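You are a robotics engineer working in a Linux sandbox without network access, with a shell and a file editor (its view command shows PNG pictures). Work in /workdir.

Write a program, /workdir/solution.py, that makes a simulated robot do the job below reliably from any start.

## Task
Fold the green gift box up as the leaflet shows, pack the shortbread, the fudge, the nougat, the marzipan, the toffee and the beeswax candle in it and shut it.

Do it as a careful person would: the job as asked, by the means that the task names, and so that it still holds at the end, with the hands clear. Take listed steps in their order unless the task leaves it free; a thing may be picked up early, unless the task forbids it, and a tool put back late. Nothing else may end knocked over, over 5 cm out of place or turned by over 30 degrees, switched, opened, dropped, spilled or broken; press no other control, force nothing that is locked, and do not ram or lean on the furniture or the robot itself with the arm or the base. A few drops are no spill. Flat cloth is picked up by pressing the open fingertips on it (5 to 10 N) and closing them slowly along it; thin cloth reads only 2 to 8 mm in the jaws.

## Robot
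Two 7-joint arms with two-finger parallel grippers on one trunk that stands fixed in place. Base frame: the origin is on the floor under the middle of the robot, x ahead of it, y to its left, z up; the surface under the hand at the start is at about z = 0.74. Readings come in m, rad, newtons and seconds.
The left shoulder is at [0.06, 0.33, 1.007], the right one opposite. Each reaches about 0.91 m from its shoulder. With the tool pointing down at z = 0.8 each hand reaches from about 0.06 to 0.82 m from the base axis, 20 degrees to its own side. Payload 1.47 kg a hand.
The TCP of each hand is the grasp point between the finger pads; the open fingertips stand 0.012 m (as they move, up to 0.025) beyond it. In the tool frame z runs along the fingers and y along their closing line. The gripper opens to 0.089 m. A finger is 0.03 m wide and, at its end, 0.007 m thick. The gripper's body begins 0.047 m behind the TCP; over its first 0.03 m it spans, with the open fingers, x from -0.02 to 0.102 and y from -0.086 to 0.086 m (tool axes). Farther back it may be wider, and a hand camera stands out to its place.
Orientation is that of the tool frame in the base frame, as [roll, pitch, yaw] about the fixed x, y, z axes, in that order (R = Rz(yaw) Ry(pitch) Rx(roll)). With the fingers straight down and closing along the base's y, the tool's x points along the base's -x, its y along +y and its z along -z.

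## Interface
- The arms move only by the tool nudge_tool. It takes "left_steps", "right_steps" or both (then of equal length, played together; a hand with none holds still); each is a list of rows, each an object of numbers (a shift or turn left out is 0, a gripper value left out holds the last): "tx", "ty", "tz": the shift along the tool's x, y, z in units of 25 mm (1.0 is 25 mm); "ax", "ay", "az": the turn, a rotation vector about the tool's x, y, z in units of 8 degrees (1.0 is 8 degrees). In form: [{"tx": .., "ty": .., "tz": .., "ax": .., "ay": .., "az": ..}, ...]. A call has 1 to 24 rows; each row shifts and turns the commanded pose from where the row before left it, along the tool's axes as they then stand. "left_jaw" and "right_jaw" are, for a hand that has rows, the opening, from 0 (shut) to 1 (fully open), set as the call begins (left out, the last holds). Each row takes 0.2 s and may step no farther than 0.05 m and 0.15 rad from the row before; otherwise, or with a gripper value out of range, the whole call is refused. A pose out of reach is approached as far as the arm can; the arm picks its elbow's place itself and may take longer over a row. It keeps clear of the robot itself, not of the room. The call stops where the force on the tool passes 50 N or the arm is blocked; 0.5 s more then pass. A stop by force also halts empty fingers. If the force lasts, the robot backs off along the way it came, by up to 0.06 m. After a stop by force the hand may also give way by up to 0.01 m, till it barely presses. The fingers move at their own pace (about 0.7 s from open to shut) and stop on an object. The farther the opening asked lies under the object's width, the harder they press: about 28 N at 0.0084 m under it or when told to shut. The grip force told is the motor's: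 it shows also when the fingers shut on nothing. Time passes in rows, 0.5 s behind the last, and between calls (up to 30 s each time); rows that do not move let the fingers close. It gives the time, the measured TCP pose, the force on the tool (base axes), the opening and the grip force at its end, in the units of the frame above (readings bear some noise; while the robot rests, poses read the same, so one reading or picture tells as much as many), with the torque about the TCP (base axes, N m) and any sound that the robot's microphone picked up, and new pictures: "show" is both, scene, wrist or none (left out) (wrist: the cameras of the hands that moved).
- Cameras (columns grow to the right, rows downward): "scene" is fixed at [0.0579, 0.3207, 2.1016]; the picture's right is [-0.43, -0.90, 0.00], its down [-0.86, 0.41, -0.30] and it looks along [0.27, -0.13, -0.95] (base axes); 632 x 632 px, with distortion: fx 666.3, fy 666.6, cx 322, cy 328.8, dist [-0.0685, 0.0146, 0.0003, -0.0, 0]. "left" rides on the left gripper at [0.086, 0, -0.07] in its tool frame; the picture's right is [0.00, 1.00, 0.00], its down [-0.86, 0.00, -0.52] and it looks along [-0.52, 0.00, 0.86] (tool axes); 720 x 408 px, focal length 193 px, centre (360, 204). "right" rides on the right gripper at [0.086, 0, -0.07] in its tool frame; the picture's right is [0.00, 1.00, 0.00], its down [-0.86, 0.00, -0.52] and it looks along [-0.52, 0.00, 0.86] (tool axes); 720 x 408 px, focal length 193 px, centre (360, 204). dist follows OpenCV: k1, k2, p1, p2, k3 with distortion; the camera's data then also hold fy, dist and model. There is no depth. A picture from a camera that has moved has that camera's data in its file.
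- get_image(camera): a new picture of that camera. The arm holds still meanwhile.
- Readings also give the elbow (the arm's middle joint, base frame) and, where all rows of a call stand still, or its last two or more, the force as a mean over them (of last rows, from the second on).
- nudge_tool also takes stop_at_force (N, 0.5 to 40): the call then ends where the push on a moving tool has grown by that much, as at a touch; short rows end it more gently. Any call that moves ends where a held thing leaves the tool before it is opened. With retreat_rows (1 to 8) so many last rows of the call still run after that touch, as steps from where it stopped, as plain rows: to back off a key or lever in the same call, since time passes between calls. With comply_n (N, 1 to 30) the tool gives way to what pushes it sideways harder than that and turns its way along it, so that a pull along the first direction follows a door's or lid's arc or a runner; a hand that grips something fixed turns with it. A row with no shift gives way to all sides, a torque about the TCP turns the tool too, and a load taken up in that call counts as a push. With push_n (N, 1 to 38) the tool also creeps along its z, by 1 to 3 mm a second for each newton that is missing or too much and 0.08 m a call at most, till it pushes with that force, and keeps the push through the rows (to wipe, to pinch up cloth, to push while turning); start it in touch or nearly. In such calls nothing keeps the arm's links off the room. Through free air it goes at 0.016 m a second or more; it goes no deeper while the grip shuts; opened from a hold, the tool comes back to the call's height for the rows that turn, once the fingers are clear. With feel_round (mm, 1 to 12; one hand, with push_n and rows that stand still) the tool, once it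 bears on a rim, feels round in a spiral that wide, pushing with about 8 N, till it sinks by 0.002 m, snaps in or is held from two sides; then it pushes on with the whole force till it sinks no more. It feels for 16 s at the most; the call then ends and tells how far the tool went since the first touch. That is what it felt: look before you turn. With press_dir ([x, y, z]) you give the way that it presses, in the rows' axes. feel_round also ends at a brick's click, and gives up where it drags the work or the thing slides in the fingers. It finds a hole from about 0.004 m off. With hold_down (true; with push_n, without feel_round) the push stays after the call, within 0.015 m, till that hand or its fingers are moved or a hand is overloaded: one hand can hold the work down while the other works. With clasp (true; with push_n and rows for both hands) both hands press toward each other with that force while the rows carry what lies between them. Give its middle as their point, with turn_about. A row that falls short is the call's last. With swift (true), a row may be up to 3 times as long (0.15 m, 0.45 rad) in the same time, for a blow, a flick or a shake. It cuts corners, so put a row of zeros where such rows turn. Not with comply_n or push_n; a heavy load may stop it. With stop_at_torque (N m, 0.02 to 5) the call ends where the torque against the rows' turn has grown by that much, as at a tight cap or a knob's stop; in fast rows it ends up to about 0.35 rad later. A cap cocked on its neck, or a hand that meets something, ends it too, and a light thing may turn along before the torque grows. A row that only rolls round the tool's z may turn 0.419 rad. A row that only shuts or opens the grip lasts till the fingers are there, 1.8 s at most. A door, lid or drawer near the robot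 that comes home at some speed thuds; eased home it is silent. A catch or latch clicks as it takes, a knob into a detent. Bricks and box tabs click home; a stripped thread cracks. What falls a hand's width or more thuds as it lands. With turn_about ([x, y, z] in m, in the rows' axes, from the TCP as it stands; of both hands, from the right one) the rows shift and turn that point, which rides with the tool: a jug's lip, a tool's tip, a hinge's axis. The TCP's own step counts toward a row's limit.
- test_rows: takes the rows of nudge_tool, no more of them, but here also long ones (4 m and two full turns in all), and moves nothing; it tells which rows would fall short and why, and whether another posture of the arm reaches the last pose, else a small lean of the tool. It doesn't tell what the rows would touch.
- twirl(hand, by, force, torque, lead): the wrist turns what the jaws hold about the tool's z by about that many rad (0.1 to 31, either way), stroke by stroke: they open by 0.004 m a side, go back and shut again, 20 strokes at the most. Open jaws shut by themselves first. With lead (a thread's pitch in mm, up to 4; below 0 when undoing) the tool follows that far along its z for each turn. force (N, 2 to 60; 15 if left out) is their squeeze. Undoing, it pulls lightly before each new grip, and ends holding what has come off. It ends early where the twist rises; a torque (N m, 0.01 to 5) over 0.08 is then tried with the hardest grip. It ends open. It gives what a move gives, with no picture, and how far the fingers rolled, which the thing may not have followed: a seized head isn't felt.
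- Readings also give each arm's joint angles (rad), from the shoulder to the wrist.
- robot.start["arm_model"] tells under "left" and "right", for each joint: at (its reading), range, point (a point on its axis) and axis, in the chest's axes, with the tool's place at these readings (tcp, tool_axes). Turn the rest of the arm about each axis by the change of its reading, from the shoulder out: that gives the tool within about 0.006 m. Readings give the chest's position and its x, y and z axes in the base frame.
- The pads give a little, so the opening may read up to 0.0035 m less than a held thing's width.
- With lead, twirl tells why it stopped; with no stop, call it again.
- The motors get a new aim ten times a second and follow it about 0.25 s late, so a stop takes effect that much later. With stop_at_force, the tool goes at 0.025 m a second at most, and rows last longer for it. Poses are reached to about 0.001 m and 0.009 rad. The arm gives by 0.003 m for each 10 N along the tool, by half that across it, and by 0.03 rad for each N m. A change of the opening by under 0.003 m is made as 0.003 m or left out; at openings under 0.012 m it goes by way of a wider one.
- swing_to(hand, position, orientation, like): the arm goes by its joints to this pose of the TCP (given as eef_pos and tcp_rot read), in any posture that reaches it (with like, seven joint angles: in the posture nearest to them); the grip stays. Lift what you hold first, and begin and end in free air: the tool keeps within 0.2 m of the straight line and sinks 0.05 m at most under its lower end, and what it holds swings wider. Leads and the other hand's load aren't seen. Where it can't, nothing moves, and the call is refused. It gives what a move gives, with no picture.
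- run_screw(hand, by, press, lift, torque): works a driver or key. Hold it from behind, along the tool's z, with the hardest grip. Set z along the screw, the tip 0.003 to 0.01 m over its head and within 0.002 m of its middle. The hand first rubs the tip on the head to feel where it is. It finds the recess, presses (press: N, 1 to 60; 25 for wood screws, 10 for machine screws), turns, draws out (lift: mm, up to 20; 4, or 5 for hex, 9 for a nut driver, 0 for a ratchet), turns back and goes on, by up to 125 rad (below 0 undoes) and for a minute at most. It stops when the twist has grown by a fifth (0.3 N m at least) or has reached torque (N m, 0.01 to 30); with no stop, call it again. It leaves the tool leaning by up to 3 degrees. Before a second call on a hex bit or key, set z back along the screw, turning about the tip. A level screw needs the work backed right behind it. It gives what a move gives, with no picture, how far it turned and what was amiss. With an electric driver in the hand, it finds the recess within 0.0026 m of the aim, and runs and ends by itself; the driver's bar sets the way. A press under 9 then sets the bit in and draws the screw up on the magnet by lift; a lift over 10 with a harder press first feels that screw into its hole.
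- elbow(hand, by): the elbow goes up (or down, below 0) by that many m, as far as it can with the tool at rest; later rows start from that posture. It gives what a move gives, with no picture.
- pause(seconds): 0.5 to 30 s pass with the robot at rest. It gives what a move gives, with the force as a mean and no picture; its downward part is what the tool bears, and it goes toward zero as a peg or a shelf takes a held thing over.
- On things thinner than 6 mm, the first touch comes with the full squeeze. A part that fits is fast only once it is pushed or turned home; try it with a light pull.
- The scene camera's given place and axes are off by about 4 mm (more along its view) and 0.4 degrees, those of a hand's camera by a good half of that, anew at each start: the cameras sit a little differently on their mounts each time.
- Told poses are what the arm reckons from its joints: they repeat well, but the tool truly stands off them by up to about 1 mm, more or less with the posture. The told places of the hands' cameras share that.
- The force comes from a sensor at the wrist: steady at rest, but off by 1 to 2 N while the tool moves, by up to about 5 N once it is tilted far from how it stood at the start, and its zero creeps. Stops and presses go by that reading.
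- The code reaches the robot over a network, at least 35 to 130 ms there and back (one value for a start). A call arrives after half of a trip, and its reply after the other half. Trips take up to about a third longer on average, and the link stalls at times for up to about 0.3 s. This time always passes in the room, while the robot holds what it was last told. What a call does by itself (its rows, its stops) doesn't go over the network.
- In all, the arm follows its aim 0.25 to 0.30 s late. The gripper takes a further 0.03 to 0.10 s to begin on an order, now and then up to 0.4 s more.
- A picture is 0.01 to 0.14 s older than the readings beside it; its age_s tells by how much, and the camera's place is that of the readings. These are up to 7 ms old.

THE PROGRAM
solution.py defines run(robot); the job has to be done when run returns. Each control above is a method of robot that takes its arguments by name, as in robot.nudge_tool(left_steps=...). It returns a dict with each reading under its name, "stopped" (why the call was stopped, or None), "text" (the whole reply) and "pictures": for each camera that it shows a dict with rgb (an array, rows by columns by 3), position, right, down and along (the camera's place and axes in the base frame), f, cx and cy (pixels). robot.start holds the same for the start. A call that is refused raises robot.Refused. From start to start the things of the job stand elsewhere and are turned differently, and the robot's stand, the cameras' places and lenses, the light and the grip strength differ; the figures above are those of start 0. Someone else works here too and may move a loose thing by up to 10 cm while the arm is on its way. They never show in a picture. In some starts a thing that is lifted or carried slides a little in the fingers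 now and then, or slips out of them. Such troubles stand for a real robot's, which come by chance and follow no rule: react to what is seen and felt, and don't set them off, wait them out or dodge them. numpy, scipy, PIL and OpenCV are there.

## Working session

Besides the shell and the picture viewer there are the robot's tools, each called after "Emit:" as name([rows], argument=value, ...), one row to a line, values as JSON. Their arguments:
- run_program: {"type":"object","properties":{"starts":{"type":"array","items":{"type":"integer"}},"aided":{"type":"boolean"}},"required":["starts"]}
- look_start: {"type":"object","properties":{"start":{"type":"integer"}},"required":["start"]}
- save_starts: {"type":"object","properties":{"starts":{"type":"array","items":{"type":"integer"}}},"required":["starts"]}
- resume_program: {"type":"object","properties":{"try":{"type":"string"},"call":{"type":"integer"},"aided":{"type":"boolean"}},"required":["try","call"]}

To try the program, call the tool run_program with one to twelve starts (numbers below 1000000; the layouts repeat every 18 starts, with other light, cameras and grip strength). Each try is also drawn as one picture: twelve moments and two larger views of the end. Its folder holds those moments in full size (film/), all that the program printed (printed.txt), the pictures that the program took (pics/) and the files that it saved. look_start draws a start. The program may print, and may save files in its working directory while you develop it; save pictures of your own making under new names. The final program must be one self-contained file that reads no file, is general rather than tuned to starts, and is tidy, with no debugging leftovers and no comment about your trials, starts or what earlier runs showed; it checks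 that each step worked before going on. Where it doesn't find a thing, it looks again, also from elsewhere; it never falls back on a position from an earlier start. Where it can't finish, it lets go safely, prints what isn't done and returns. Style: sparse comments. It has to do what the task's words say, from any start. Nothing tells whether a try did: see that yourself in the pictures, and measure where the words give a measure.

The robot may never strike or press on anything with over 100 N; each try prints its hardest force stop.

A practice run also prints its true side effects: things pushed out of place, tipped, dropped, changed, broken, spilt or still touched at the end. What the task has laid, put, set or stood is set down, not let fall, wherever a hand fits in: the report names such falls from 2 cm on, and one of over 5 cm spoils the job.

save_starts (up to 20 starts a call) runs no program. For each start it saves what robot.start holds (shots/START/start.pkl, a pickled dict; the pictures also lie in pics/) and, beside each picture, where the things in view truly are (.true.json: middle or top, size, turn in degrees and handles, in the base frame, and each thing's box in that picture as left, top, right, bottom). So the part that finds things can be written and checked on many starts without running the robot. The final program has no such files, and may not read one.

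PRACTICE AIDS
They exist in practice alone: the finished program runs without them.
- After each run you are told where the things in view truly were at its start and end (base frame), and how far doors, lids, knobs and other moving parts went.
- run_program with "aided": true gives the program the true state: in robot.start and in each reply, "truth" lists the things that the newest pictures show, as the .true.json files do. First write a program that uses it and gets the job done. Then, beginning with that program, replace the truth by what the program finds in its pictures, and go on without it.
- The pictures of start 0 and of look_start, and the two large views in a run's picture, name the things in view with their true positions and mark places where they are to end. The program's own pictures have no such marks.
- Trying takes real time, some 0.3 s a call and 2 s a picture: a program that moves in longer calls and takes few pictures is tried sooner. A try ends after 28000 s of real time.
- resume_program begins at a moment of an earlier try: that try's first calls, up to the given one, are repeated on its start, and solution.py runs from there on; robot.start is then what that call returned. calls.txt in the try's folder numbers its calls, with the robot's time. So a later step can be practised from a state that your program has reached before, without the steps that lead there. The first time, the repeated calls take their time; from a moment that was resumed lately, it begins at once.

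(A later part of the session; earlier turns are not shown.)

```bash
cd /workdir; cat src/e_job.py
```

```text
# A point of the crease, the azimuth in which the flap lies from it, its length, and how far it is folded over.
# The tuck is creased only lightly: its spring is what keeps the lid shut.
FLAPS = {'near side': (V(-HALF_U, -0.005, 0), 180, 0.049, 169), 'far side': (V(HALF_U, 0.005, 0), 0, 0.049, 169),
         'near wing': (V(-0.0925, 0.205, 0), 180, 0.04, 169), 'far wing': (V(0.0925, 0.205, 0), 0, 0.04, 169),
         'inner wall': (V(0, -0.128, 0), 270, 0.05, 140), 'tuck': (V(0, 0.269, 0), 90, 0.041, 100)}
SLOTS = {'shortbread': (-0.052, 0.028), 'fudge': (0.002, 0.033), 'nougat': (0.052, 0.027),
         'marzipan': (0.002, -0.03), 'toffee': (-0.05, -0.032), 'beeswax candle': (0.053, -0.032)}
FRONT, BACK = V(0, -HALF_V, CARD / 2), V(0, HALF_V, CARD / 2)


def flap_turn(out, cam, skew, tilt):
    return rot(az(out), skew) @ ori(cam, tilt, out)


def pad(M, out, w):
    """The lower corner of the pad that lies towards azimuth out."""
    return V(lowest(M)[0], np.sign(M[:, 1] @ az(out)) * w / 2, tip_ext(w))


class Job(Bench):
    def expect(self, angles):
        for name, angle in angles.items():
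            for full in self.box.names:
                if full.endswith(name):
                    self.box[full] = angle

    def until(self, what, step, *args):
        """Repeat a step till it reports that it has worked."""
        note('STEP', what, args[:1])  # DEV
        mishap, self.spoilt = None, []
        for attempt in range(8):
            try:
                self.doing = what
                if mishap:
                    self.back_off()
                    self.see(*self.creases)
                    if attempt in (2, 5):
                        self.moored.clear()
                if self.sprung():
                    self.box.locked = False
                    self.until('locking the front wall again', self.roll)
                self.doing, mishap = what, None
                self.moor()
                if step(*args):
                    return
            except Stopped as why:
                mishap = why
                self.spoilt.append(self.chosen)
            note('RETRY', str(mishap)[:40])  # DEV
        raise Failed(mishap or 'repeating it does not help')

    def check(self, angles):
        """Look at the creases in work, which should now stand at about these angles."""
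        self.expect(angles)
        self.see(*self.creases)

    def lift_edge(self, h, hinge, out, length, M, rest, force=15, w=0.055):
        """Bear on a flap's cut edge with one pad and take it up along its arc. Returns where its crease was felt."""
        g, o, tip = self.g, az(out), pad(M, out, w)
        inward = lambda a: (M.T @ -radial(out, a)).tolist()

        def arc(goal, rows):
            d = self.at(h, touch) - hinge
            now = np.degrees(np.arctan2(d[2], o @ d))
            load = lambda a: self.axes @ (radial(out, a) * force - radial(out, a + 90) * 4 * np.clip((a - rest) / 15, 0, 1))
            path = [g.loaded(h, self.P(hinge + length * radial(out, a), M, touch), load(a), touch)[0] for a in np.linspace(now, goal, rows + 1)]
            g.move({h: [g.shifted(h, x - path[0]) for x in path[1:]]}, push_n=force, press_dir=inward((now + goal) / 2 - 5))
            self.rep(h, f'a{goal}', touch)  # DEV

        for dip in (0.0009, 0.002, 0.003):
            touch = tip - V(0, 0, length * np.sin(D(rest)))
            p = hinge + o * (length * np.cos(D(rest)) + 0.004) - dip * UP
            g.move({h: landing(self.P(hinge + o * (length + 0.004) + 0.005 * UP, M, tip))}, step=0.025)
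            g.tare(h)
            g.move({h: [self.P(p, M, tip), self.P(p - 0.007 * o, M, tip)]}, step=0.003)
            self.rep(h, 'in', touch)  # DEV
            g.move({h: [g.shifted(h, 0.0003 * k * UP) for k in range(1, 4)]}, push_n=force + 1, press_dir=inward(rest))
            self.rep(h, 'in', touch)  # DEV
            if self.force(h) @ o > 0.4 * force:
                hinge = hinge + o * np.clip(o @ (self.at(h, touch) - hinge) - length + 0.002, -0.003, 0.003) * (rest == 0)
                arc(42, 5)
            bears = self.force(h) @ radial(out, 42) > 0.4 * force and self.at(h, touch)[2] > 0.015
            if bears:
                arc(72, 3)
            p, high = self.at(h, tip), length + 0.012
            g.move({h: [self.P(x, M, tip) for x in (p, V(*p[:2], high) + 0.01 * o, hinge + o * (length + 0.004) + high * UP)]}, step=0.015)
            if bears:
                break
            rest = max(rest, 3)
        return hinge

    def over(self, hinge, out, length, cam, skew, tilt, a):
        """The back of the shut fingers against a flap that stands at angle a."""
        M = flap_turn(out, cam, skew, np.interp(a, (40, 120), (3, tilt)))
        back = V(lowest(M)[0], -np.sign(M[:, 1] @ az(out)) * 0.007, TIP[2])
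        return self.P(hinge + CARD / 2 * (UP + radial(out, a - 90)) + 0.675 * length * radial(out, a), M, back)

    def squash(self, hinge, out, length, cam, skew, tilt):
        M = flap_turn(out, cam, skew, min(tilt, 14))
        return [self.P(hinge + CARD / 2 * UP + r * length * radial(out, a) + n * radial(out, a - 90), M, lowest(M))
                for a, r, n in ((135, 0.65, 0.003), (150, 0.78, 0.0015), (160, 0.82, 0.0015), (169, 0.82, 0.0015))]

    def flap(self, name, spots, least):
        """Fold a flap up and well over, as it springs back."""
        g, (hinge, out, length, most) = self.g, FLAPS[name]
        if self.box['back wall'] > 20:
            self.level('back wall')
        far, self.creases = 135 if most > 150 else most, [name] + [name[:-4] + ear for ear in ('front ear', 'back ear') if 'side' in name]
        ways = []
        for skew, tilt, h, cam in product((0, 12, -12, 24, -24), (25, 13), [OTHER[h] for h in spots], (out + 90, out - 90)):
            M, how = flap_turn(out, cam, skew, 7), (hinge, out, length, cam, skew, tilt)
            edge = hinge + az(out) * (length + 0.004)
            keys = [self.P(p, M, pad(M, out, 0.055)) for p in (edge + 0.06 * UP, edge, hinge + length * radial(out, 85))]
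            keys += [self.over(*how, a) for a in (90, far)] + self.squash(*how)[-1:] * (most > 150)
            ways.append(Way(h, 0.055, keys, how[3:], (abs(skew) + 25 - tilt) / 60 + 0.02 * ((az(cam)[1] > 0.5) == (h == R))))
        way = self.arrange(ways, self.stances(spots), 31)
        h, (cam, skew, tilt) = way.hand, way.detail
        if self.box[name] < 25:
            hinge = self.lift_edge(h, hinge, out, length, flap_turn(out, cam, skew, 7), max(0, self.box[name] - 3))
        M, p, how = flap_turn(out, cam, skew, 3), hinge + az(out) * (length + 0.008), (hinge, out, length, cam, skew, tilt)
        beside = self.P(p + 0.01 * UP, M, V(lowest(M)[0], 0, TIP[2]))
        g.move({h: [self.P(p + (length + 0.011) * UP, M)] * 2 + landing(beside)}, jaw={h: 0}, step=0.02)
        g.move({h: [self.over(*how, a) for a in np.linspace(27, far, 8)]}, step=0.012)
        self.rep(h, 'over')  # DEV
        if most > 150:
            g.move({h: self.squash(*how)}, step=0.005)
            self.rep(h, 'squash', snap=True)  # DEV
        g.wait(2 if most > 150 else 0.5)
        back = [self.over(*how, a) for a in np.linspace(far - 20, 62, 5)]
        g.move({h: back + [raised(back[-1], 0.045)] * 2}, step=0.015)
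        self.check({name: 66, 'wall top': 6} if name == 'inner wall' else dict(zip(self.creases, (0.53 * most, -37, -37))))
        return self.box[name] > least

    def ear_pose(self, su, sv, M, a):
        e = V(-su * np.sin(D(a)), sv * np.cos(D(a)), 0)
        n = V(-su * np.cos(D(a)), -sv * np.sin(D(a)), 0)
        stand = CARD / 2 + 0.015 * abs(M[:, 0] @ n) + 0.007 * abs(M[:, 1] @ n) + max(0, -0.022 * M[:, 2] @ n)
        slant = np.interp(a, (-58, -35), (0.004, 0))
        z = np.interp(a, (40, 100), (0.007, 0.019)) + (M @ (TIP - lowest(M)))[2]
        return self.P(V(su * HALF_U, sv * 0.0733, z) + 0.04 * e - (stand + slant) * n, M)

    def ear(self, su, sv):
        """Sweep an ear round; low down, so that the side does not give way instead."""
        end, out = 'far' if su > 0 else 'near', 90 - 90 * su
        # A back ear that springs back much beyond square digs into the back wall as that rises.
        most = 174 if sv > 0 else 163
        name = f"{end} {'back' if sv > 0 else 'front'} ear"
        self.creases = name, end + ' side'
        ways = []
        for (h, own), to in product(((L, 90), (R, 270)), [out + su * sv * t for t in (0, 35, 70, -30)]):
            for cam, lean in [(own + t, 10) for t in (0, 45, -45, 90, -90)] + [(to + t, 20) for t in (180, 0, 150, 210)]:
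                M = ori(cam, lean, to)
                keys = [self.ear_pose(su, sv, M, a) for a in (-58, -20, 20, 60, 110, most)]
                cost = lean / 200 + 0.05 * (1 - az(cam) @ az(own)) + 0.1 * (1 - az(to) @ az(out + su * sv * 15))
                ways.append(Way(h, 0, [raised(keys[0], 0.06)] + keys + [raised(keys[3], 0.065)], M, cost))
        way = self.arrange(ways, self.stances({L: [(0, 0.05), (0.045, 0.02), (0.04, 0.15)], R: [(0, -0.05), (-0.035, -0.02), (-0.06, -0.115)]}))
        g, h, at = self.g, way.hand, lambda a: self.ear_pose(su, sv, way.detail, a)
        note('ear', su, sv, np.round(split(way.detail)[1]), np.round(np.degrees(split(way.detail)[0])))  # DEV
        g.move({h: landing(at(-58))}, step=0.025)
        g.move({h: [at(a) for a in np.linspace(-38, most, 11)] + [at(most)] * 2}, step=0.018)
        self.rep(h, 'ear')  # DEV
        g.move({h: [at(a) for a in (140, 115, 90, 72)] + [raised(at(72), 0.06)] * 2}, step=0.02)
        self.check({name: 82, end + ' side': self.box[end + ' side'] - 5})
        return self.box[name] > 68

    def front_wall(self):
        """Take the front wall by its creased inner wall and stand it up."""
        g, box, self.creases = self.g, self.box, ('front wall', 'inner wall')
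        first = min(box['front wall'], 60)
        slope = np.clip(first + box['wall top'] + box['inner wall'], 75, 100)

        def grasp(cam, skew, a, r=0.025):
            b = np.interp(a, (first, 91), (slope, 90))
            return self.P(FRONT + 0.0515 * radial(270, a) + r * radial(270, b), flap_turn(270, cam, skew, 90 - b))

        ways = [Way(R, 0.045, [grasp(cam, skew, first, 0.07), grasp(cam, skew, first), grasp(cam, skew, 91)], (cam, skew), abs(skew) / 60)
                for skew in (0, -10, -20, 10) for cam in (0, 180)]
        cam, skew = self.arrange(ways, self.stances({L: [(0, 0.05)]})).detail
        g.move({R: [grasp(cam, skew, first)]}, step=0.02)
        g.grip(R, 0)
        self.rep(R, f'pinch {g.width(R)}')  # DEV
        g.move({R: [grasp(cam, skew, a) for a in np.linspace(first, 91, 8)[1:]]}, step=0.008)
        self.rep(R, 'raised')  # DEV
        g.wait(2)
        M = flap_turn(270, cam, skew, 0)
        g.move({R: [g.cmd[R], self.P(V(0, -0.095, 0.08), M), self.P(V(0, -0.105, 0.115), M)]}, jaw={R: 0.05}, step=0.012)
        self.check({'front wall': 46, 'wall top': 6, 'inner wall': 30})
        return box['front wall'] > 30

    def roll(self):
        """One finger rolls the inner wall over the front ears and down; the other keeps the front wall upright."""
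        if any(map(self.packed, THINGS)):
            raise Failed('the packed things are in the way')
        if self.box['base'] > 8:
            self.level('base')
        g, box, w, self.creases = self.g, self.box, 0.043, ('front wall', 'inner wall')
        approach = (-0.145, 0.115, 20), (-0.14, 0.072, 30), (-0.118, 0.072, 35), (-0.092, 0.078, 38), (-0.062, 0.076, 40)
        if sum(box[name] for name in SPRUNG) > 132:
            approach = (-0.12, 0.115, 20), (-0.1, 0.06, 38), (-0.08, 0.058, 40), (-0.066, 0.059, 40), (-0.054, 0.063, 40)

        def path(cam, skew):
            turns = [(V(0, v, z), flap_turn(270, cam, skew, tilt)) for v, z, tilt in approach + (
                (-0.0425, 0.065, 34), (-0.0405, 0.052, 25), (-0.046, 0.038, 11), (-0.053, 0.0305, 0))]
            return [self.P(p, M, pad(M, 90, w) * (0, 1, 1)) for p, M in turns]

        ways = [Way(R, w, path(cam, skew), (cam, skew), abs(skew) / 60) for skew in (0, -10, -20, 10) for cam in (0, 180)]
        cam, skew = self.arrange(ways, self.stances({L: [(0, 0.05)]})).detail
        M, way = flap_turn(270, cam, skew, 0), path(cam, skew)
        g.move({R: way[:2]})
        g.move({R: way[2:5]}, step=0.008)
        # The crease yields slowly; till it has, the fingertip gives way instead.
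        for ease in [[]] + [way[7:3:-1]] * 3:
            g.move({R: ease + way[5:6]}, step=0.008)
            g.move({R: way[6:]}, step=0.002)
            self.rep(R, 'roll', pad(M, 90, w) * (0, 1, 1), snap=True)  # DEV
            if self.at(R, pad(M, 90, w) * (0, 1, 1))[2] < 0.0365:
                break
        for v, z, jaw in ((-0.069, 0.026, 0.03), (-0.0705, 0.022, 0.021), (-0.0725, 0.02, 0.013), (-0.0734, 0.02, 0)):
            self.straddle(V(0, v, z), M, jaw)
        latched = g.width(R) < 0.022 and self.latch(M, ori(cam, 12, 180))
        g.grip(R, 0.04)
        g.move({R: [g.shifted(R, 0.085 * UP)] * 2})
        self.check(LOCKED if latched else dict(zip(LOCKED, (51, 8, 61, 82, 85))))
        box.locked = bool(box['front wall'] > 80 and box['wall top'] + box['inner wall'] > 150)
        if box.locked:
            self.expect(LOCKED)
        return box.locked

    def straddle(self, p, M, jaw):
        self.g.move({R: [self.P(p, M, V(0, 0, tip_ext(jaw)))] * 3}, jaw={R: jaw}, step=0.01)
        self.rep(R, f"w {jaw} {self.g.width(R)} {self.g.last['right_finger_force']}", snap=jaw == 0)  # DEV
        return self.g.last['text'].count('click')

    def latch(self, upright, M):
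        """The right hand squeezes the double wall at its foot again and again while the left bears on its top, till the tabs click."""
        g = self.g
        self.straddle(V(0, -0.069, 0.022), upright, 0.02)
        for v, jaw in ((-0.069, 0.02), (-0.0725, 0), (-0.0725, 0.0125)):
            self.straddle(V(-0.05, v, 0.011), M, jaw)
        self.let_go()
        self.expect({'front wall': 90, 'wall top': 55, 'inner wall': 121, 'front ear': 90, 'side': 88})
        views = self.pictures()
        state = self.eyes.track(self.box.state, views, ())
        self.seen((), views, state)  # DEV
        self.box.state = state
        poses = [self.P(V(0.08, -0.0715, 0.05), N, lowest(N))
                 for N in (ori(to + cam, lean, to) for to, lean, cam in product((10, 30, 55, 80), (25, 33), (0, 60, -60, 90, -90)))]
        pose = self.go([Way(L, 0, [raised(p, 0.03), p], p, 0.01 * i) for i, p in enumerate(poses)], R).detail
        g.move({L: landing(raised(pose, 0.008))})
        g.tare(L)
        clicks = 0
        for down, inward in ((0.003, 0.001), (0.008, 0.003), (0.012, 0.005), (0.015, 0.006), (0.018, 0.007), (0.021, 0.008)):
            g.move({L: [(pose[0] + self.axes @ V(0, inward, -down), pose[1])]}, step=0.003)
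            self.rep(L, f'press {down}', lowest(pose[1]))  # DEV
            clicks += g.last['text'].count('click')
            if g.wrench(L)[2] > 31:
< truncated lines 259-297 >
...d(at(M, 45, 0.02), 0.04)] * 2}, step=0.02)
        self.check({'base': 38, 'back wall': 0})
        return box['base'] > 25

    def level(self, half):
        """Press the lid or the tray on to the table, so that the other rises. The tray is pressed on its double wall, which seats that."""
        g, self.creases, tray = self.g, ('base', 'back wall'), half == 'base'
        h, out, far, high, force = (R, 270, 0.1503, 0.0494, 36 if self.box.locked else 5) if tray else (L, 90, 0.125, 0.0015, 5)
        self.withdraw(OTHER[h])
        at = lambda M, a, gap=0: self.P(BACK + far * radial(out, a) + (high + gap) * radial(out, a + 90), M)
        turns = [(ori(out + cam, lean, out), lean / 30 + abs(cam) / 900) for lean in (0, 8, 16) for cam in (0, -45, 45)]
        tipped, bend = self.box[half], self.box['base'] + self.box['back wall']
        M = self.go([Way(h, 0, [at(M, tipped, 0.03), at(M, tipped * (not tray))], M, cost) for M, cost in turns]).detail
        self.confirm()
        g.move({h: [at(M, a, 0.005) for a in np.linspace(tipped, 0, 5)]}, step=0.012)
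        g.move({h: [at(M, 0), g.loaded(h, at(M, 0, -0.001), force * UP, TIP)]}, step=0.004)
        self.rep(h, 'ridge', snap=True)  # DEV
        g.move({h: [at(M, 0)] + [at(M, 0, 0.06)] * 2})
        self.check({'base': bend * (not tray), 'back wall': bend * tray})
        return self.box[half] < 8 and self.box['front wall'] > 80

    def grasps(self, name, views, bumps):
        """Ways to take a thing from where it lies to its slot. Where no view shows the table through it, space may be taken up."""
        g, thing, slot, ways = self.g, self.things[name], self.slot(name), []
        solid = np.vstack([self.box.outline()] + [t.outline() for other, t in self.things.items() if other != name])
        solid = np.vstack([solid - dz * UP for dz in (0, 0.02, 0.04)])
        solid = solid[solid[:, 2] > TABLE + 0.006]
        around = thing.middle + np.mgrid[-0.12:0.121:0.008, -0.12:0.121:0.008, 0.012:0.11:0.012].reshape(3, 1, -1).T
        unseen = around[~np.any([view.clear(around) for view in views], 0) & (thing.beside(around) > 0.008)]
        for turn, shift in product(range(0, 360, 30 if thing.round else 90), V(0, 1, -1) * (0.005 if thing.round else 0.01)):
            lengthwise, cam = turn % 180 == 90 and not thing.round, thing.yaw + turn
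            size = thing.size[0 if lengthwise else 1]
            for lean, to in ((0, 0), (12, cam), (12, cam + 180), (20, cam + 180), (10, cam + 90), (10, cam - 90)):
                def over(target, way):
                    M = ori(way, lean, to + way - cam)
                    p = target.middle + shift * az(way) - M @ V(0, 0, tip_ext(size))
                    return V(*p[:2], target.middle[2] + 0.0025 - M[2] @ lowest(M, size)), M

                pick = over(thing, cam)
                gap = beside_gripper(pick, size, solid).min()
                w = size + np.clip(gap, 0.007, 0.018)
                cost = (0.1 * lengthwise + 12 * abs(shift) + lean / 100 + abs(pick[1][2, 1]) + (max(0, 0.011 - gap) / 0.009) ** 2
                        + 0.12 * np.sqrt((beside_gripper(pick, w, unseen) < 0.003).sum()) + sum(0.5 * (pick[1][:, 1] @ y) ** 6 for y in bumps))
                for end in slot.yaw + V(180, 0) + 90 * lengthwise:
                    place = over(slot, end)
                    tight = 60 * max(0, 0.004 - beside_gripper(place, size, solid).min())
                    ways += [Way(h, w, [raised(pick, 0.065), pick], (size, place), cost + tight + extra - 0.04 * az(own) @ (az(cam) + az(end)))
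                             for h, own, extra in ((R, 270, 0.08), (L, 90, 0.33))]
        rated = []
        for way in sorted(ways, key=lambda w: w.cost):
            if len(rated) == 40:
                break
            score = g.glance(way.hand, way.keys, way.jaw)[0] > 0.1 and g.glance(way.hand, [raised(way.detail[1], 0.062), way.detail[1]], way.jaw)[0]
            if score > 0.15:
                twist = np.ptp([g.arm[way.hand].solve(pose, g.joints(way.hand))[6] for pose in (way.keys[0], raised(way.detail[1], 0.062))])
                rated.append(way._replace(cost=way.cost + 1 - score + 0.04 * twist))
        return rated

    def slot(self, name):
        return self.things[name]._replace(middle=self.centre + self.axes @ V(*SLOTS[name], CARD), yaw=self.box.state[2] + 90)

    def spot(self, name, views, expected, gap, span=0.025):
        """Look closely at a thing; tells whether it lies as expected."""
        thing = self.eyes.find(name, views, expected.middle, span)
        self.spotted(name, views, thing)  # DEV
        if thing.score > 0.42:
            self.things[name] = thing
        return thing.score > 0.42 and thing.near(expected, gap)

    def seek(self, name):
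        """Look down on where a thing was last, and if need be all over the table. Returns the views."""
        places, views = [self.centre + V(x, y, 0) for x, y in ((0, -0.25), (0, 0), (0.08, -0.4), (-0.1, -0.3))], []
        last = self.things.get(name)
        for place in [last.middle] + places if last else places:
            for shift in (V(0, -0.03, 0), V(0.11, 0.05, 0)):
                self.look_down(R, place + shift, 0.19, -75)
                views += self.pictures([R])
            self.things.pop(name, None)
            self.find_things([other for other in THINGS if not self.packed(other)], views[-2:])
            if last and name not in self.things:
                self.spot(name, views[-2:], last, 0, 0.055)
            if name in self.things:
                return views
        raise Stopped(f'the {name} is not found')

    def pack(self, name, bumps):
        g, self.creases = self.g, ['back wall']
        views = self.seek(name)
        there = self.things[name].near(self.slot(name), 0.012)
        if there and (name != self.fallen or len(bumps) > 1):
            return True
        self.take_stock()
        planned, box, ways = self.things[name], self.box.state[:3].copy(), self.grasps(name, views, bumps)
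        if self.packed(name) and not there and all(way.cost > 1.6 for way in ways):
            return self.drag(name) and name != self.fallen
        way = self.go(ways)
        h, (size, place), (p, M) = way.hand, way.detail, way.keys[1]
        for height, step in ((0.028, 0.02), (0, 0.005)):
            if not self.packed(name) and not self.spot(name, self.pictures([h]), planned, 0.012):
                return False
            thing = self.things[name]
            turn = rot(UP, (thing.yaw - planned.yaw + 90) % 180 - 90)
            pose = V(*thing.middle[:2], TABLE + CARD * self.packed(name) + height) + turn @ (p - planned.middle), turn @ M
            if g.move({h: [pose] * 2}, step=step, stop_at_force=8):
                bumps.append(M[:, 1])
                return False
        for w in np.arange(size - 0.005, 0.01, -0.005)[:4]:
            g.grip(h, w)
            self.rep(h, f"grip {size} {g.width(h)} {g.last[h + '_finger_force']}")  # DEV
            if self.holds(h, 7):
                break
        else:
            raise Stopped('the fingers shut on nothing')
        g.carrying, self.fallen, size = h, name, g.width(h)
        del self.things[name]
        carried = (not g.move({h: [g.shifted(h, 0.065 * UP)]}, step=0.02) and self.holds(h)
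                   and self.go([Way(h, g.jaw[h], self.entry(place), None, 0)]) and self.holds(h) and self.set_down(h, place, box))
        g.carrying, self.fallen = None, None if carried else name
        g.grip(h, size + 0.009)
        p, M = g.cmd[h]
        g.move({h: [(V(*p[:2], TABLE + 0.11), M)] * 2}, step=0.02)
        self.things[name] = thing._replace(middle=V(*p[:2], TABLE))
        return carried and self.spot(name, self.pictures([h]), self.slot(name), 0.012)

    def drag(self, name):
        """Where the fingers have no room beside a thing in the tray, slide it to its slot with their tips on its top."""
        g, thing, slot = self.g, self.things[name], self.slot(name)
        turn = 0 if thing.round else (slot.yaw - thing.yaw + 90) % 180 - 90
        on = lambda t, cam, gap=0: (V(*t.middle[:2], TABLE + CARD + t.size[2] + TIP[2] + gap), ori(cam))
        way = self.go([Way(R, 0, [on(thing, cam, 0.06), on(thing, cam), on(slot, cam + turn), on(slot, cam + turn, 0.065)], None, 0.05 * az(cam)[1])
                       for cam in thing.yaw + V(0, 90, 180, 270)])
        if g.move({R: [raised(way.keys[1], 0.003)]}, step=0.01, stop_at_force=4):
            raise Stopped(f'the {name} does not lie flat')
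        g.move({R: [g.loaded(R, pose, 5 * UP, TIP) for pose in way.keys[1:3]]}, step=0.004)
        g.move({R: way.keys[2:3] * 2 + way.keys[3:] * 2}, step=0.02)
        return self.spot(name, self.pictures([R]), slot, 0.012)

    def entry(self, place):
        """The way in over the front wall. It sinks as soon as it can, so that a thing that slips has not far to fall."""
        (p, M), v = place, self.local(place[0] + place[1] @ TIP)[1]
        stages = [(-0.12, 0.062)] + [(min(v, -0.015), 0.062)] * 2 + [(v, 0.028)]
        return [(p + self.axes @ V(0, to - v, z), M) for to, z in stages]

    def set_down(self, h, place, box):
        g = self.g
        self.see()
        turn = rot(UP, self.box.state[2] - box[2])
        place = self.centre + turn @ (place[0] - V(*box[:2], TABLE)), turn @ place[1]
        if g.move({h: self.entry(place)}, step=0.03):
            return False
        # An early touch may be that of a finger on a wall.
        high, inward = 0.028, self.axes @ V(0, -0.005 * np.sign(self.at(h)[1]), 0)
        for p in (place[0], place[0] + inward):
            g.move({h: [(p + z * UP, place[1]) for z in (high, 0.008, 0.004, 0.002, 0)]}, step=0.004, stop_at_force=5)
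            self.rep(h, f"set {g.width(h)} {g.last[h + '_finger_force']}")  # DEV
            high = g.pose(h)[0][2] - p[2]
            if high < 0.01:
                break
        return self.holds(h)

    def shut(self):
        """The left hand swings the lid over and cradles it while the right leads the tuck in behind the front wall."""
        g, w, self.creases = self.g, 0.085, ('back wall', 'lid', 'tuck')
        if self.closed():
            return True
        now = self.box['back wall'], min(self.box['lid'], 55)

        def behind(N, wall, lid, along, gap=0):
            p = BACK + 0.0483 * radial(90, wall) + along * radial(90, wall + lid) + (CARD / 2 + gap) * radial(90, wall + lid - 90)
            return self.P(p, N, V(0, -np.sign(N[1, 1]) * (w / 2 + 0.005), tip_ext(w)))

        def cradle(N, z, v=0.079):
            return self.P(V(0, v, z), N, V(0, np.sign(N[1, 1]) * w / 2, tip_ext(w)))

        def swing(N):
            stages = ((45, 1, 0.13, 0.012), (60, 4, 0.125, 0.004), (75, 8, 0.12), (90, 12, 0.11), (90, 25, 0.1), (90, 42, 0.09), (90, 55, 0.085))
            approach = [(*now, np.interp(sum(now), (60, 145), (along, 0.085)), gap) for along, gap in ((0.19, 0.05), (0.13, 0.03), (0.13, 0.025))]
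            return [behind(N, *a) for a in approach + [s for s in stages if sum(s[:2]) > sum(now)]]

        ways = [Way(L, w, [raised(swing(N)[0], 0.05)] + swing(N) + [cradle(N, 0.024)], N, 0) for N in (ori(0, 30, 90), ori(180, 30, 90))]
        N = self.arrange(ways, {R: [((0, -0.0974, 0.04), ori(270, 30, 270))]}, 11).detail
        g.move({L: swing(N)[:2]}, step=0.02)
        g.move({L: swing(N)[2:]}, step=0.012)
        self.rep(L, 'pushed', snap=True)  # DEV
        g.move({L: [cradle(N, 0.052, 0.083), cradle(N, 0.041)]}, step=0.005)
        self.rep(L, 'cradle', snap=True)  # DEV
        at = lambda v, z: self.P(V(0, v, z), ori(270, 8, 270), V(-0.015, 0, TIP[2]))
        (p, M), self.held = g.pose(R), None
        g.move({R: [(p + self.axes @ d, M) for d in (V(0, 0, 0), V(0, -0.004, 0.002), V(0, -0.025, 0.005))] + [at(-0.105, 0.085)]}, step=0.008)
        self.rep(R, 'outside', snap=True)  # DEV
        g.move({R: [at(-0.092, 0.083), at(-0.083, 0.068), at(-0.075, 0.06), at(-0.0625, 0.056)]}, step=0.005)
        self.rep(R, 'tucked', snap=True)  # DEV
        g.move({L: [cradle(N, 0.024)]}, step=0.004)
        self.rep(L, 'down', snap=True)  # DEV
        g.move({R: [at(-0.085, 0.056), at(-0.085, 0.095), at(-0.045, 0.095), at(-0.045, 0.075)]}, step=0.01)
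        self.expect({'back wall': 88, 'lid': 91, 'tuck': 87, 'back ear': 90})
        g.move({R: [at(-0.045, 0.05)]}, step=0.002)
        self.rep(R, 'home', snap=True)  # DEV
        g.move({L: [g.shifted(L, self.axes @ V(0, 0.02, 0.07))]}, step=0.015)
        g.move({R: [g.shifted(R, self.axes @ V(0, -0.04, 0.07))]}, step=0.015)
        g.wait(3)
        self.see(*self.creases)
        return self.closed()

    def closed(self):
        return self.box['back wall'] + self.box['lid'] > 176

    def fold(self):
        base = {L: [(0.045, 0.02), (0, 0.05)], R: [(-0.035, -0.02), (0, -0.05)]}
        lid = {L: [(0, 0.2), (0.03, 0.2), (0.04, 0.24)], R: [(0, 0.17), (-0.03, 0.17), (0.03, 0.17)]}
        for h, spot in ((L, (0, 0.2, CARD)), (R, (-0.06, -0.11, CARD))):
            self.until('feeling for the card', self.gauge, h, spot)
        self.until('folding the near side', self.flap, 'near side', base, 78)
        self.until('folding the far side', self.flap, 'far side', base, 78)
        for su, sv in ((1, 1), (-1, 1), (-1, -1), (1, -1)):
            self.until('folding an ear', self.ear, su, sv)
        self.until('creasing the inner wall', self.flap, 'inner wall', {L: [(0, 0.05)]}, 45)
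        self.until('raising the front wall', self.front_wall)
        self.until('locking the front wall', self.roll)
        self.until('seating the front wall', self.level, 'base')
        self.until('creasing the back wall', self.back_wall)
        for name, least in (('far wing', 84), ('near wing', 84), ('tuck', 30)):
            self.until(f'folding the {name}', self.flap, name, lid, least)
        self.until('setting the tray down', self.level, 'base')

    def fill(self):
        missing = list(THINGS)
        for _ in range(3):
            for name in missing:
                self.until(f'packing the {name}', self.pack, name, [])
            self.look_down(R, self.centre + self.axes @ V(0, 0.06, 0), 0.17)
            views = self.pictures([R])
            missing = [name for name in THINGS if not self.spot(name, views, self.slot(name), 0.018)]
            if not missing:
                return
        raise Failed('not seen in the box: ' + ', '.join(missing))

    def withdraw(self, *hands):
        self.let_go()
        for h in hands:
            self.go([Way(h, self.g.jaw[h], [self.g.park(h)], None, 0)])


def run(robot):
    job = Job(robot)
    try:
        job.survey()
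        job.fold()
        job.fill()
        job.until('shutting the lid', job.shut)
        job.withdraw(L, R)
        note('DONE')  # DEV
    except (Failed, robot.Refused) as why:
        note('FAILED', why)  # DEV
        print(f'Not done: {job.doing} and all that follows ({why}).')
        with suppress(Failed, robot.Refused):
            job.back_off()
```

```bash
cd /workdir; cat src/d_bench.py; sed -n 256,300p src/e_job.py
```

```text
Way = namedtuple('Way', 'hand jaw keys detail cost')
# To slide the box: where a wall is pinched, the azimuth along that wall, and the x, y and yaw that suit both arms best.
MOORINGS = {'front wall': (V(0, -0.0735, 0.028), 0, V(0.47, 0.02, 8)), 'near side': (V(-HALF_U, 0, 0.028), 270, V(0.47, 0.14, 8))}
SPRUNG = {'front wall': 52, 'wall top': 47, 'inner wall': 70}


class Bench:
    """Keeps track of the box and the things, and brings the hands to their work."""

    def __init__(self, robot):
        self.robot, self.g, self.eyes = robot, Hands(robot), Eyes(robot.start)
        self.box, self.things, self.held, self.last_seen = self.eyes.box, {}, None, None
        self.doing, self.creases = 'finding the box', ['near side']
        self.moored, self.fallen = {}, None
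        self.chosen, self.spoilt = None, []

    @property
    def centre(self):
        return V(*self.box.state[:2], TABLE)

    @property
    def axes(self):
        return rot(UP, self.box.state[2])

    def P(self, p, M, point=TIP):
        """The TCP pose that puts a point of the tool at p; p and M are in the box's frame."""
        M = self.axes @ M
        return self.centre + self.axes @ np.asarray(p, float) - M @ point, M

    def local(self, p):
        return (p - self.centre) @ self.axes

    def at(self, h, point=TIP):
        p, M = self.g.pose(h)
        return self.local(p + M @ point)

    def force(self, h):
        return self.g.wrench(h)[:3] @ self.axes

    def pictures(self, hands=(L, R)):
        return [view for h in hands for view in self.eyes.views(self.robot.get_image(camera=h))]

    def take_stock(self):
        """Tell the planner what stands on the table."""
        rim, things = self.box.outline(), [t.middle for t in self.things.values()]
        high = np.r_[0, np.flatnonzero(rim[:, 2] > TABLE + 0.01)[::2]]
        points = np.vstack([rim[high]] + things)
        self.g.obstacles = points, points, np.repeat((0.002, 0.028), (len(high), len(things)))
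        self.g.yielding = np.r_[self.box.hangs_on(self.creases[0])[high], np.zeros(len(things))]
        for h in (L, R):
            self.g.straighten(h)

    def weigh(self, ways):
        """Make the ways dearer that have been broken off more than once."""
        for way in ways:
            times = sum(old.hand == way.hand and np.trace(old.keys[0][1].T @ way.keys[0][1]) > 2.98 for old in self.spoilt)
            yield way._replace(cost=way.cost + 0.25 * max(0, times - 1))

    def go(self, ways, stay=None):
        """Choose the best of some ways to do a thing and take the hand to its first pose."""
        g, best = self.g, (-9, None, None, 0)
        self.take_stock()
        hopes = [(g.glance(way.hand, way.keys, way.jaw)[0], way) for way in self.weigh(ways)]
        for hope, way in sorted(((s - way.cost, way) for s, way in hopes if s > 0.1), key=lambda x: -x[0])[:25]:
            if hope < best[0] + 0.1:
                break
            score, moves, state = g.plan([(way.hand, way.keys[0], way.jaw)], stay=stay)
            if score > 0:
                score = min(score, g.rate(way.hand, way.keys, way.jaw, state)[0])
            if score > 0.1 and score - way.cost > best[0]:
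                best = score - way.cost, way, moves, score
        if best[1] is None:
            raise Stopped('there is no free way for a hand')
        note(f'arrange {best[1].hand} score {best[3]:.2f} cost {best[1].cost:.2f} 0 moves {len(best[2])} {np.round(split(self.axes.T @ best[1].keys[0][1])[1])}')  # DEV
        self.chosen = best[1]
        return self.chosen if g.travel(best[2]) else None

    def look_down(self, h, place, height, turn=0):
        """Take a hand to where its camera overlooks a place."""
        cams = [(90 if h == L else 270) + turn + t for t in (0, 30, -30, 60, -60)]
        shifts = [V(x, y, 0) for x in (0, 0.06, -0.06, -0.12) for y in (0, 0.08, -0.08)]
        self.go([Way(h, WMAX, [(V(*place[:2], TABLE + height) + 0.04 * az(cam) + d, ori(cam))], None, 0.04 * i + 3 * np.linalg.norm(d))
                 for i, cam in enumerate(cams) for d in shifts])

    def survey(self):
        """Find the blank, learn how the hand cameras sit, and map the table around it."""
        g, eyes, box = self.g, self.eyes, self.box
        first, waiting = eyes.views(self.robot.start), [L, R]
        g.move({h: [(np.maximum(p, V(-9, -9, 1.07)), M)] for h, (p, M) in g.cmd.items()})
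        for h, y in ((L, 0.32), (R, -0.22), (L, 0.36), (R, -0.26)):
            if h in waiting and g.swing(h, (V(0.46, y, 1.07), ori(90 if h == L else 285))):
                waiting.remove(h)
        if waiting:
            raise Failed('the arms cannot take up their posture')
        views = self.pictures()
        box.state[:3] = 0.47, 0.17, 0
        box.state = eyes.fit(eyes.search(views + first, 0.27, 60), views)
        self.find_things(THINGS, views[1:])
        g.fence = eyes.back_line(views + first, self.things)
        # The leaflet behind the blank leans well back; what stands beside it may be nearly upright.
        g.slopes = np.interp(g.fence[:, 1] - (self.centre + self.axes @ V(0, 0.066, 0))[1], (-0.13, -0.11), (0.14, 0.5))
        for _ in range(3):
            views = []
            for turn, height in ((45, 0.2), (-35, 0.16)):
                self.look_down(L, self.centre + self.axes @ V(0, 0.13, 0), height, turn)
                self.look_down(R, self.centre + self.axes @ V(0, -0.09, 0), height, -turn)
                views += self.pictures()
                self.find_things(THINGS.keys() - self.things.keys(), views[-1:])
            box.state = eyes.fit(eyes.search(views[2:], 0.15, 30), views, calibrate=True)
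            self.last_seen = box.state.copy()
            self.seen('survey', views)  # DEV
            if all(eyes.fits(box.state, [view]) for view in views):
                return
        raise Failed('the flat box is not found')

    def gauge(self, h, spot):
        """Press on the flat card to learn by how much a hand's told height is off."""
        turns = [(ori(t + (90 if h == L else 270)), abs(t) / 600) for t in range(-90, 91, 30)]
        M = self.go([Way(h, 0, self.stance(spot, M), M, cost) for M, cost in turns]).detail
        self.confirm()
        self.hold(h, spot, M, 12)
        self.g.rise[h] += np.clip(CARD - 0.0002 - self.at(h)[2], -0.004, 0.004)
        note('rise', h, self.g.rise[h])  # DEV
        self.g.sync(h)
        self.let_go()
        return True

    def find_things(self, names, views):
        for name in names:
            thing = self.eyes.find(name, views, self.centre - V(0, 0.24, 0), 0.36)
            self.spotted(name, views, thing)  # DEV
            if thing.score > 0.6:
                self.things[name] = thing

    def update(self, state):
        """Take the box to be in a new state; what is packed goes with it."""
        turn, inside = state[2] - self.box.state[2], {name: self.local(t.middle) for name, t in self.things.items() if self.packed(name)}
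        self.box.state = state
        for name, p in inside.items():
            self.things[name] = self.things[name]._replace(middle=self.centre + self.axes @ p, yaw=self.things[name].yaw + turn)

    def see(self, *folded):
        """Look where the box is and how its creases stand; those named may be at any angle.
        Tells whether it has moved, or the hands had to move for a better view."""
        eyes, box = self.eyes, self.box
        for turn in (0, 40, -40, 80):
            views = self.pictures()
            state = eyes.track(box.state, views, folded)
            if not eyes.fits(state, views, 3.5):
                rocked, halves = box.state.copy(), [box.slot('base'), box.slot('back wall')]
                rocked[halves] = rocked[halves[::-1]]
                guesses = eyes.search(views, 0.14, 35), rocked, self.last_seen, np.r_[state[:3], self.last_seen[3:]]
                state = max([state] + [eyes.track(guess, views, folded) for guess in guesses], key=lambda s: eyes.score(s, views) + 8 * (s is state))
            doubt = False
            if box.locked and not self.sprung():
                sprung = state.copy()
                sprung[[box.slot(name) for name in SPRUNG]] = list(SPRUNG.values())
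                state = max(state, eyes.track(sprung, views, ()), key=lambda s: eyes.score(s, views) + 16 * (s is state))
                doubt = turn == 0 and state[box.slot('front wall')] < 70
            self.seen(folded, views, state)  # DEV
            if eyes.fits(state, views) and not doubt:
                moved = turn != 0 or (np.abs(state - box.state)[:3] > (0.012, 0.012, 4)).any()
                self.update(state)
                self.last_seen = state.copy()
                if moved:
                    self.let_go()
                return moved
            folded = box.names
            self.let_go()
            for h, v in ((L, 0.13), (R, -0.1)):
                if h != self.g.carrying:
                    self.look_down(h, self.centre + V(0, v, 0), 0.24, turn)
        raise Failed('the box is not recognised')

    def stance(self, spot, M):
        pose = self.P(spot, M, lowest(M))
        return [raised(pose, 0.06), pose]

    def stances(self, spots):
        turns = ((0, 0), (0, -35), (0, 35), (60, -35), (-60, 35), (60, 0), (-60, 0), (90, -70), (-90, 70))
        return {h: [((*spot, CARD), ori(to + cam, lean, to + off)) for lean in (25, 33) for cam, off in turns for spot in spots[h]]
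                for h, to in ((L, 90), (R, 270)) if h in spots}

    def pair(self, ways, stances):
        """The best pair of a way to work and a stance for the other hand, with the moves that lead there."""
        g, rated, pairs = self.g, {}, []
        self.take_stock()
        for h in {OTHER[way.hand] for way in ways}:
            options = [(s, 0.15 + 0.002 * i) for i, s in enumerate(stances[h])]
            if self.held and self.held[0] == h and any(self.held[1] == s[0] for s in stances[h]):
                options.append((self.held[1:], 0))
            rated[h] = [(s, cost) + g.glance(h, self.stance(*s)[1:], 0) for s, cost in options]
        for way in self.weigh(ways):
            score, body = g.glance(way.hand, way.keys, way.jaw, folding=True)
            mine = [(min(score, steady, segment_gaps(body, other).min() / 0.025), cost, s)
                    for s, cost, steady, other in rated[OTHER[way.hand]] if min(score, steady) > 0.1]
            pairs += sorted(((hope - cost - way.cost, cost, way, s) for hope, cost, s in mine if hope > 0), key=lambda x: -x[0])[:5]
        best = -9, None
        for hope, cost, way, s in sorted(pairs, key=lambda x: -x[0])[:30]:
            if hope < best[0] + 0.1:
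                break
            holder, stance = OTHER[way.hand], self.stance(*s)
            work = [(holder, stance, 0)] * (cost > 0) + [(way.hand, way.keys, way.jaw)]
            score, moves, state = g.plan([(h, poses[0], w) for h, poses, w in work],
                                         self.held[0] if cost and self.held else None, None if cost else holder)
            for h, poses, w in work:
                if score > 0:
                    more, state = g.rate(h, poses, w, state, folding=h != holder)
                    score = min(score, more)
            if score > 0.15 and score - cost - way.cost > best[0]:
                best = score - cost - way.cost, way, s, cost > 0, moves
                kept = score, cost  # DEV
        if best[1] is None:
            raise Stopped('the arms cannot reach this fold')
        note(f'arrange {best[1].hand} score {kept[0]:.2f} cost {best[1].cost:.2f} {kept[1]:.2f} moves {len(best[4])} hold {best[2][0]} {np.round(split(best[2][1])[1])} {np.round(np.degrees(split(best[2][1])[0]))}')  # DEV
        return best[1:]

    def arrange(self, ways, stances, force=23):
        """Take one hand to its work and hold the box down with the other."""
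        way, stance, anew, moves = self.pair(ways, stances)
        self.chosen = way
        if anew:
            self.let_go()
        self.g.travel(moves)
        self.confirm()
        self.hold(OTHER[way.hand], *stance, force)
        if anew:
            self.confirm()
        return way

    def confirm(self):
        if self.see() or self.sprung():
            raise Stopped('the box has moved or sprung open')

    def sprung(self):
        return self.box.locked and self.box['front wall'] < 70

    def hold(self, h, spot, M, force):
        g, pose = self.g, self.stance(spot, M)[1]
        # An arm that gives by much more than this counts as blocked.
        force = min(force, 0.033 / np.linalg.norm(g.loaded(h, pose, UP, lowest(M))[0] - pose[0]))
        if not self.held:
            g.move({h: [raised(pose, 0.04)] + landing(raised(pose, 0.006))})
            g.tare(h)
            g.move({h: [pose, g.loaded(h, pose, force * UP, lowest(M))]}, step=0.005)
        self.held = h, spot, M
        for _ in range(3):
            self.rep(h, 'hold', lowest(M))  # DEV
            lack = force - g.wrench(h)[2]
            if abs(lack) < 4:
                return
            g.move({h: [g.loaded(h, g.cmd[h], lack * UP, lowest(M))]}, step=0.005)
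        raise Stopped('the box cannot be held down')

    def let_go(self):
        if self.held:
            h, self.held = self.held[0], None
            pose = self.g.pose(h)
            self.g.move({h: [pose, raised(pose, 0.004), raised(pose, 0.06)]})

    def holds(self, h, force=2.5):
        return self.g.last[h + '_finger_force'] > force and self.g.width(h) > 0.012

    def back_off(self):
        """Set down what is carried, open the fingers and lift both hands off the work."""
        g, h = self.g, self.g.carrying
        if h and self.holds(h):
            g.move({h: [g.shifted(h, (0.007 - self.at(h)[2]) * UP)]}, step=0.01, stop_at_force=5)
        g.carrying = self.held = None
        for h in (R, L):
            pose, w = g.pose(h), g.width(h)
            p, M = raised(pose, np.clip(0.13 - self.at(h)[2], 0.01, 0.1))
            g.move({h: [pose] * 3 + [(p, M), (0.9 * p + 0.1 * g.park(h)[0], M)]}, step=0.015, jaw={h: np.clip(w + 0.015, 0.04, WMAX) * (w > 0.002)})

    def berth(self, wish):
        """The place (x, y, yaw) nearest to wish that the box can be slid to with room to work around it."""
        start, rim = self.box.state[:3], self.local(self.box.outline()[::2])

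        def gaps(place):
            P = rim @ rot(UP, place[2]).T + V(*place[:2], TABLE)
            things = [t.beside(P).min() for name, t in self.things.items() if not self.packed(name)]
            return V(min(things, default=1), (self.g.back(P[:, 1]) - P[:, 0]).min())

        def cost(place):
            lack = np.maximum(0, (0.024, 0.05) - gaps(place)) / 0.012
            return (((place - wish) / (0.1, 0.1, 15)) ** 2).sum() + lack @ lack + np.abs(place - start) @ (4, 4, 0.02)

        depth, least = max(0.262, self.g.back(start[1]) - start[0]), np.minimum(gaps(start) - 0.001, 0.006)
        places = [start + (x, y, yaw) for x in np.linspace(-0.08, 0.08, 17) for y in np.linspace(-0.135, 0.06, 14) for yaw in range(-24, 25, 4)]
        for place in sorted((p for p in places if self.g.back(start[1]) - p[0] <= depth + 1e-6), key=cost):
            if all((gaps(start + t * (place - start)) >= least).all() for t in (0.2, 0.4, 0.6, 0.8, 1)):
                return place

    def packed(self, name):
        return name in self.things and (np.abs(self.local(self.things[name].middle)[:2]) < (0.08, 0.055)).all()

    def moor(self):
        """Bring the box to a good place to work at, unless it still lies where it was last brought to."""
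        box = self.box
        wall = next((name for name in MOORINGS if box[name] > 74 and box['base'] + box['lid'] < 12), None)
        if wall and (np.abs(box.state[:3] - self.moored.get(wall, np.inf)) > (0.03, 0.04, 10)).any():
            try:
                self.slide(*MOORINGS[wall])
            finally:
                self.moored = {wall: box.state[:3].copy()}

    def slide(self, p, along, wish):
        """Pinch an upright wall at p and slide the box over the table towards the place wished for."""
        g, shift = self.g, self.berth(wish) - self.box.state[:3]
        note('berth', self.box.state[:3], shift)  # DEV
        if (np.abs(shift) < (0.008, 0.02, 5)).all():
            return

        def poses(M, part):
            turns = [(t * V(*shift[:2], 0), rot(UP, t * shift[2])) for t in np.linspace(0, part, 5)]
            return [self.P(d @ self.axes + turn @ p, turn @ M) for d, turn in turns]

        self.let_go()
        turns = [(ori(cam, lean, to), lean / 100) for cam in (along, along + 180) for lean, to in ((0, 0), (12, along), (12, along + 180))]
        way = self.go([Way(h, 0.04, [raised(poses(M, part)[0], 0.045)] + poses(M, part), (M, part), cost + 0.8 * (1 - part) + 0.1 * (h == L))
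                       for h in (L, R) for M, cost in turns for part in (1, 0.5)])
        self.confirm()
        h, path = way.hand, poses(*way.detail)
        g.move({h: [raised(path[0], 0.035), path[0]]}, step=0.02)
        g.grip(h, 0)
        self.rep(h, 'pinch')  # DEV
        g.move({h: path[1:]}, step=0.012)
        g.grip(h, 0.04)
        g.move({h: [raised(path[-1], 0.06)]})
        self.update(np.r_[self.box.state[:3] + way.detail[1] * shift, self.box.state[3:]])
        self.confirm()
            self.rep(L, f'press {down}', lowest(pose[1]))  # DEV
            clicks += g.last['text'].count('click')
            if g.wrench(L)[2] > 31:
                break
        for _ in range(6):
            done = clicks > 1
            clicks += self.straddle(V(-0.05, -0.0715, 0.011), M, 0.016) + self.straddle(V(-0.05, -0.073, 0.011), M, 0)
            self.rep(L, 'L', lowest(pose[1]))  # DEV
            if done:
                break
        self.straddle(V(-0.05, -0.0725, 0.011), M, 0.016)
        borne = g.wrench(L)[2] > 15
        g.move({L: [pose, raised(pose, 0.05)]})
        return clicks > 0 or borne

    def back_wall(self):
        """Crease the back wall by tipping the tray up over it; the tray stays tipped and the lid flat."""
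        for su, name in ((-1, 'near back ear'), (1, 'far back ear')):
            if self.box[name] < 76:
                self.until('folding an ear again', self.ear, su, 1)
        if self.box['back wall'] > 20:
            self.level('back wall')
        g, box, corner, self.creases = self.g, self.box, V(-0.015, 0, TIP[2]), ('base', 'back wall')
        first = box['base'] + box['back wall']
        first *= first > 8

        def at(M, a, gap=0):
            heel = max(0, -0.03 * M[:, 0] @ radial(270, a))
            return self.P(BACK + (0.1551 + heel + gap) * radial(270, a) + 0.033 * radial(270, a + 90), M, corner)

        turns = [(ori(270, lean, 270), cost) for lean, cost in ((20, 0), (12, 0.2), (28, 0.2))]
        ways = [Way(R, 0, [raised(at(M, 0, 0.008), 0.05)] + [at(M, a) for a in (0, 30, 60, 93)], M, cost) for M, cost in turns]
        stances = [((0, 0.112, CARD), ori(90 + cam, 33, 90 + off)) for cam, off in ((0, 0), (0, 20), (0, -20), (30, 0), (-30, 0))]
        M = self.arrange(ways, {L: stances}, 28).detail
        bear = lambda a: g.loaded(R, at(M, a), self.axes @ radial(270, a) * 9, corner)
        g.move({R: [at(M, first, 0.008), at(M, first, 0.002)]}, step=0.02)
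        g.move({R: [bear(first)]}, step=0.003)
        self.rep(R, 'bear', corner)  # DEV
        g.move({R: [bear(a) for a in np.linspace(first, 91, 20)]})
        self.rep(R, 'tipped', corner, snap=True)  # DEV
        g.wait(2)
        g.move({R: [at(M, a, -0.001) for a in (80, 65, 50)] + [at(M, 45, 0.02)] + [raised(at(M, 45, 0.02), 0.04)] * 2}, step=0.02)
        self.check({'base': 38, 'back wall': 0})
        return box['base'] > 25
```

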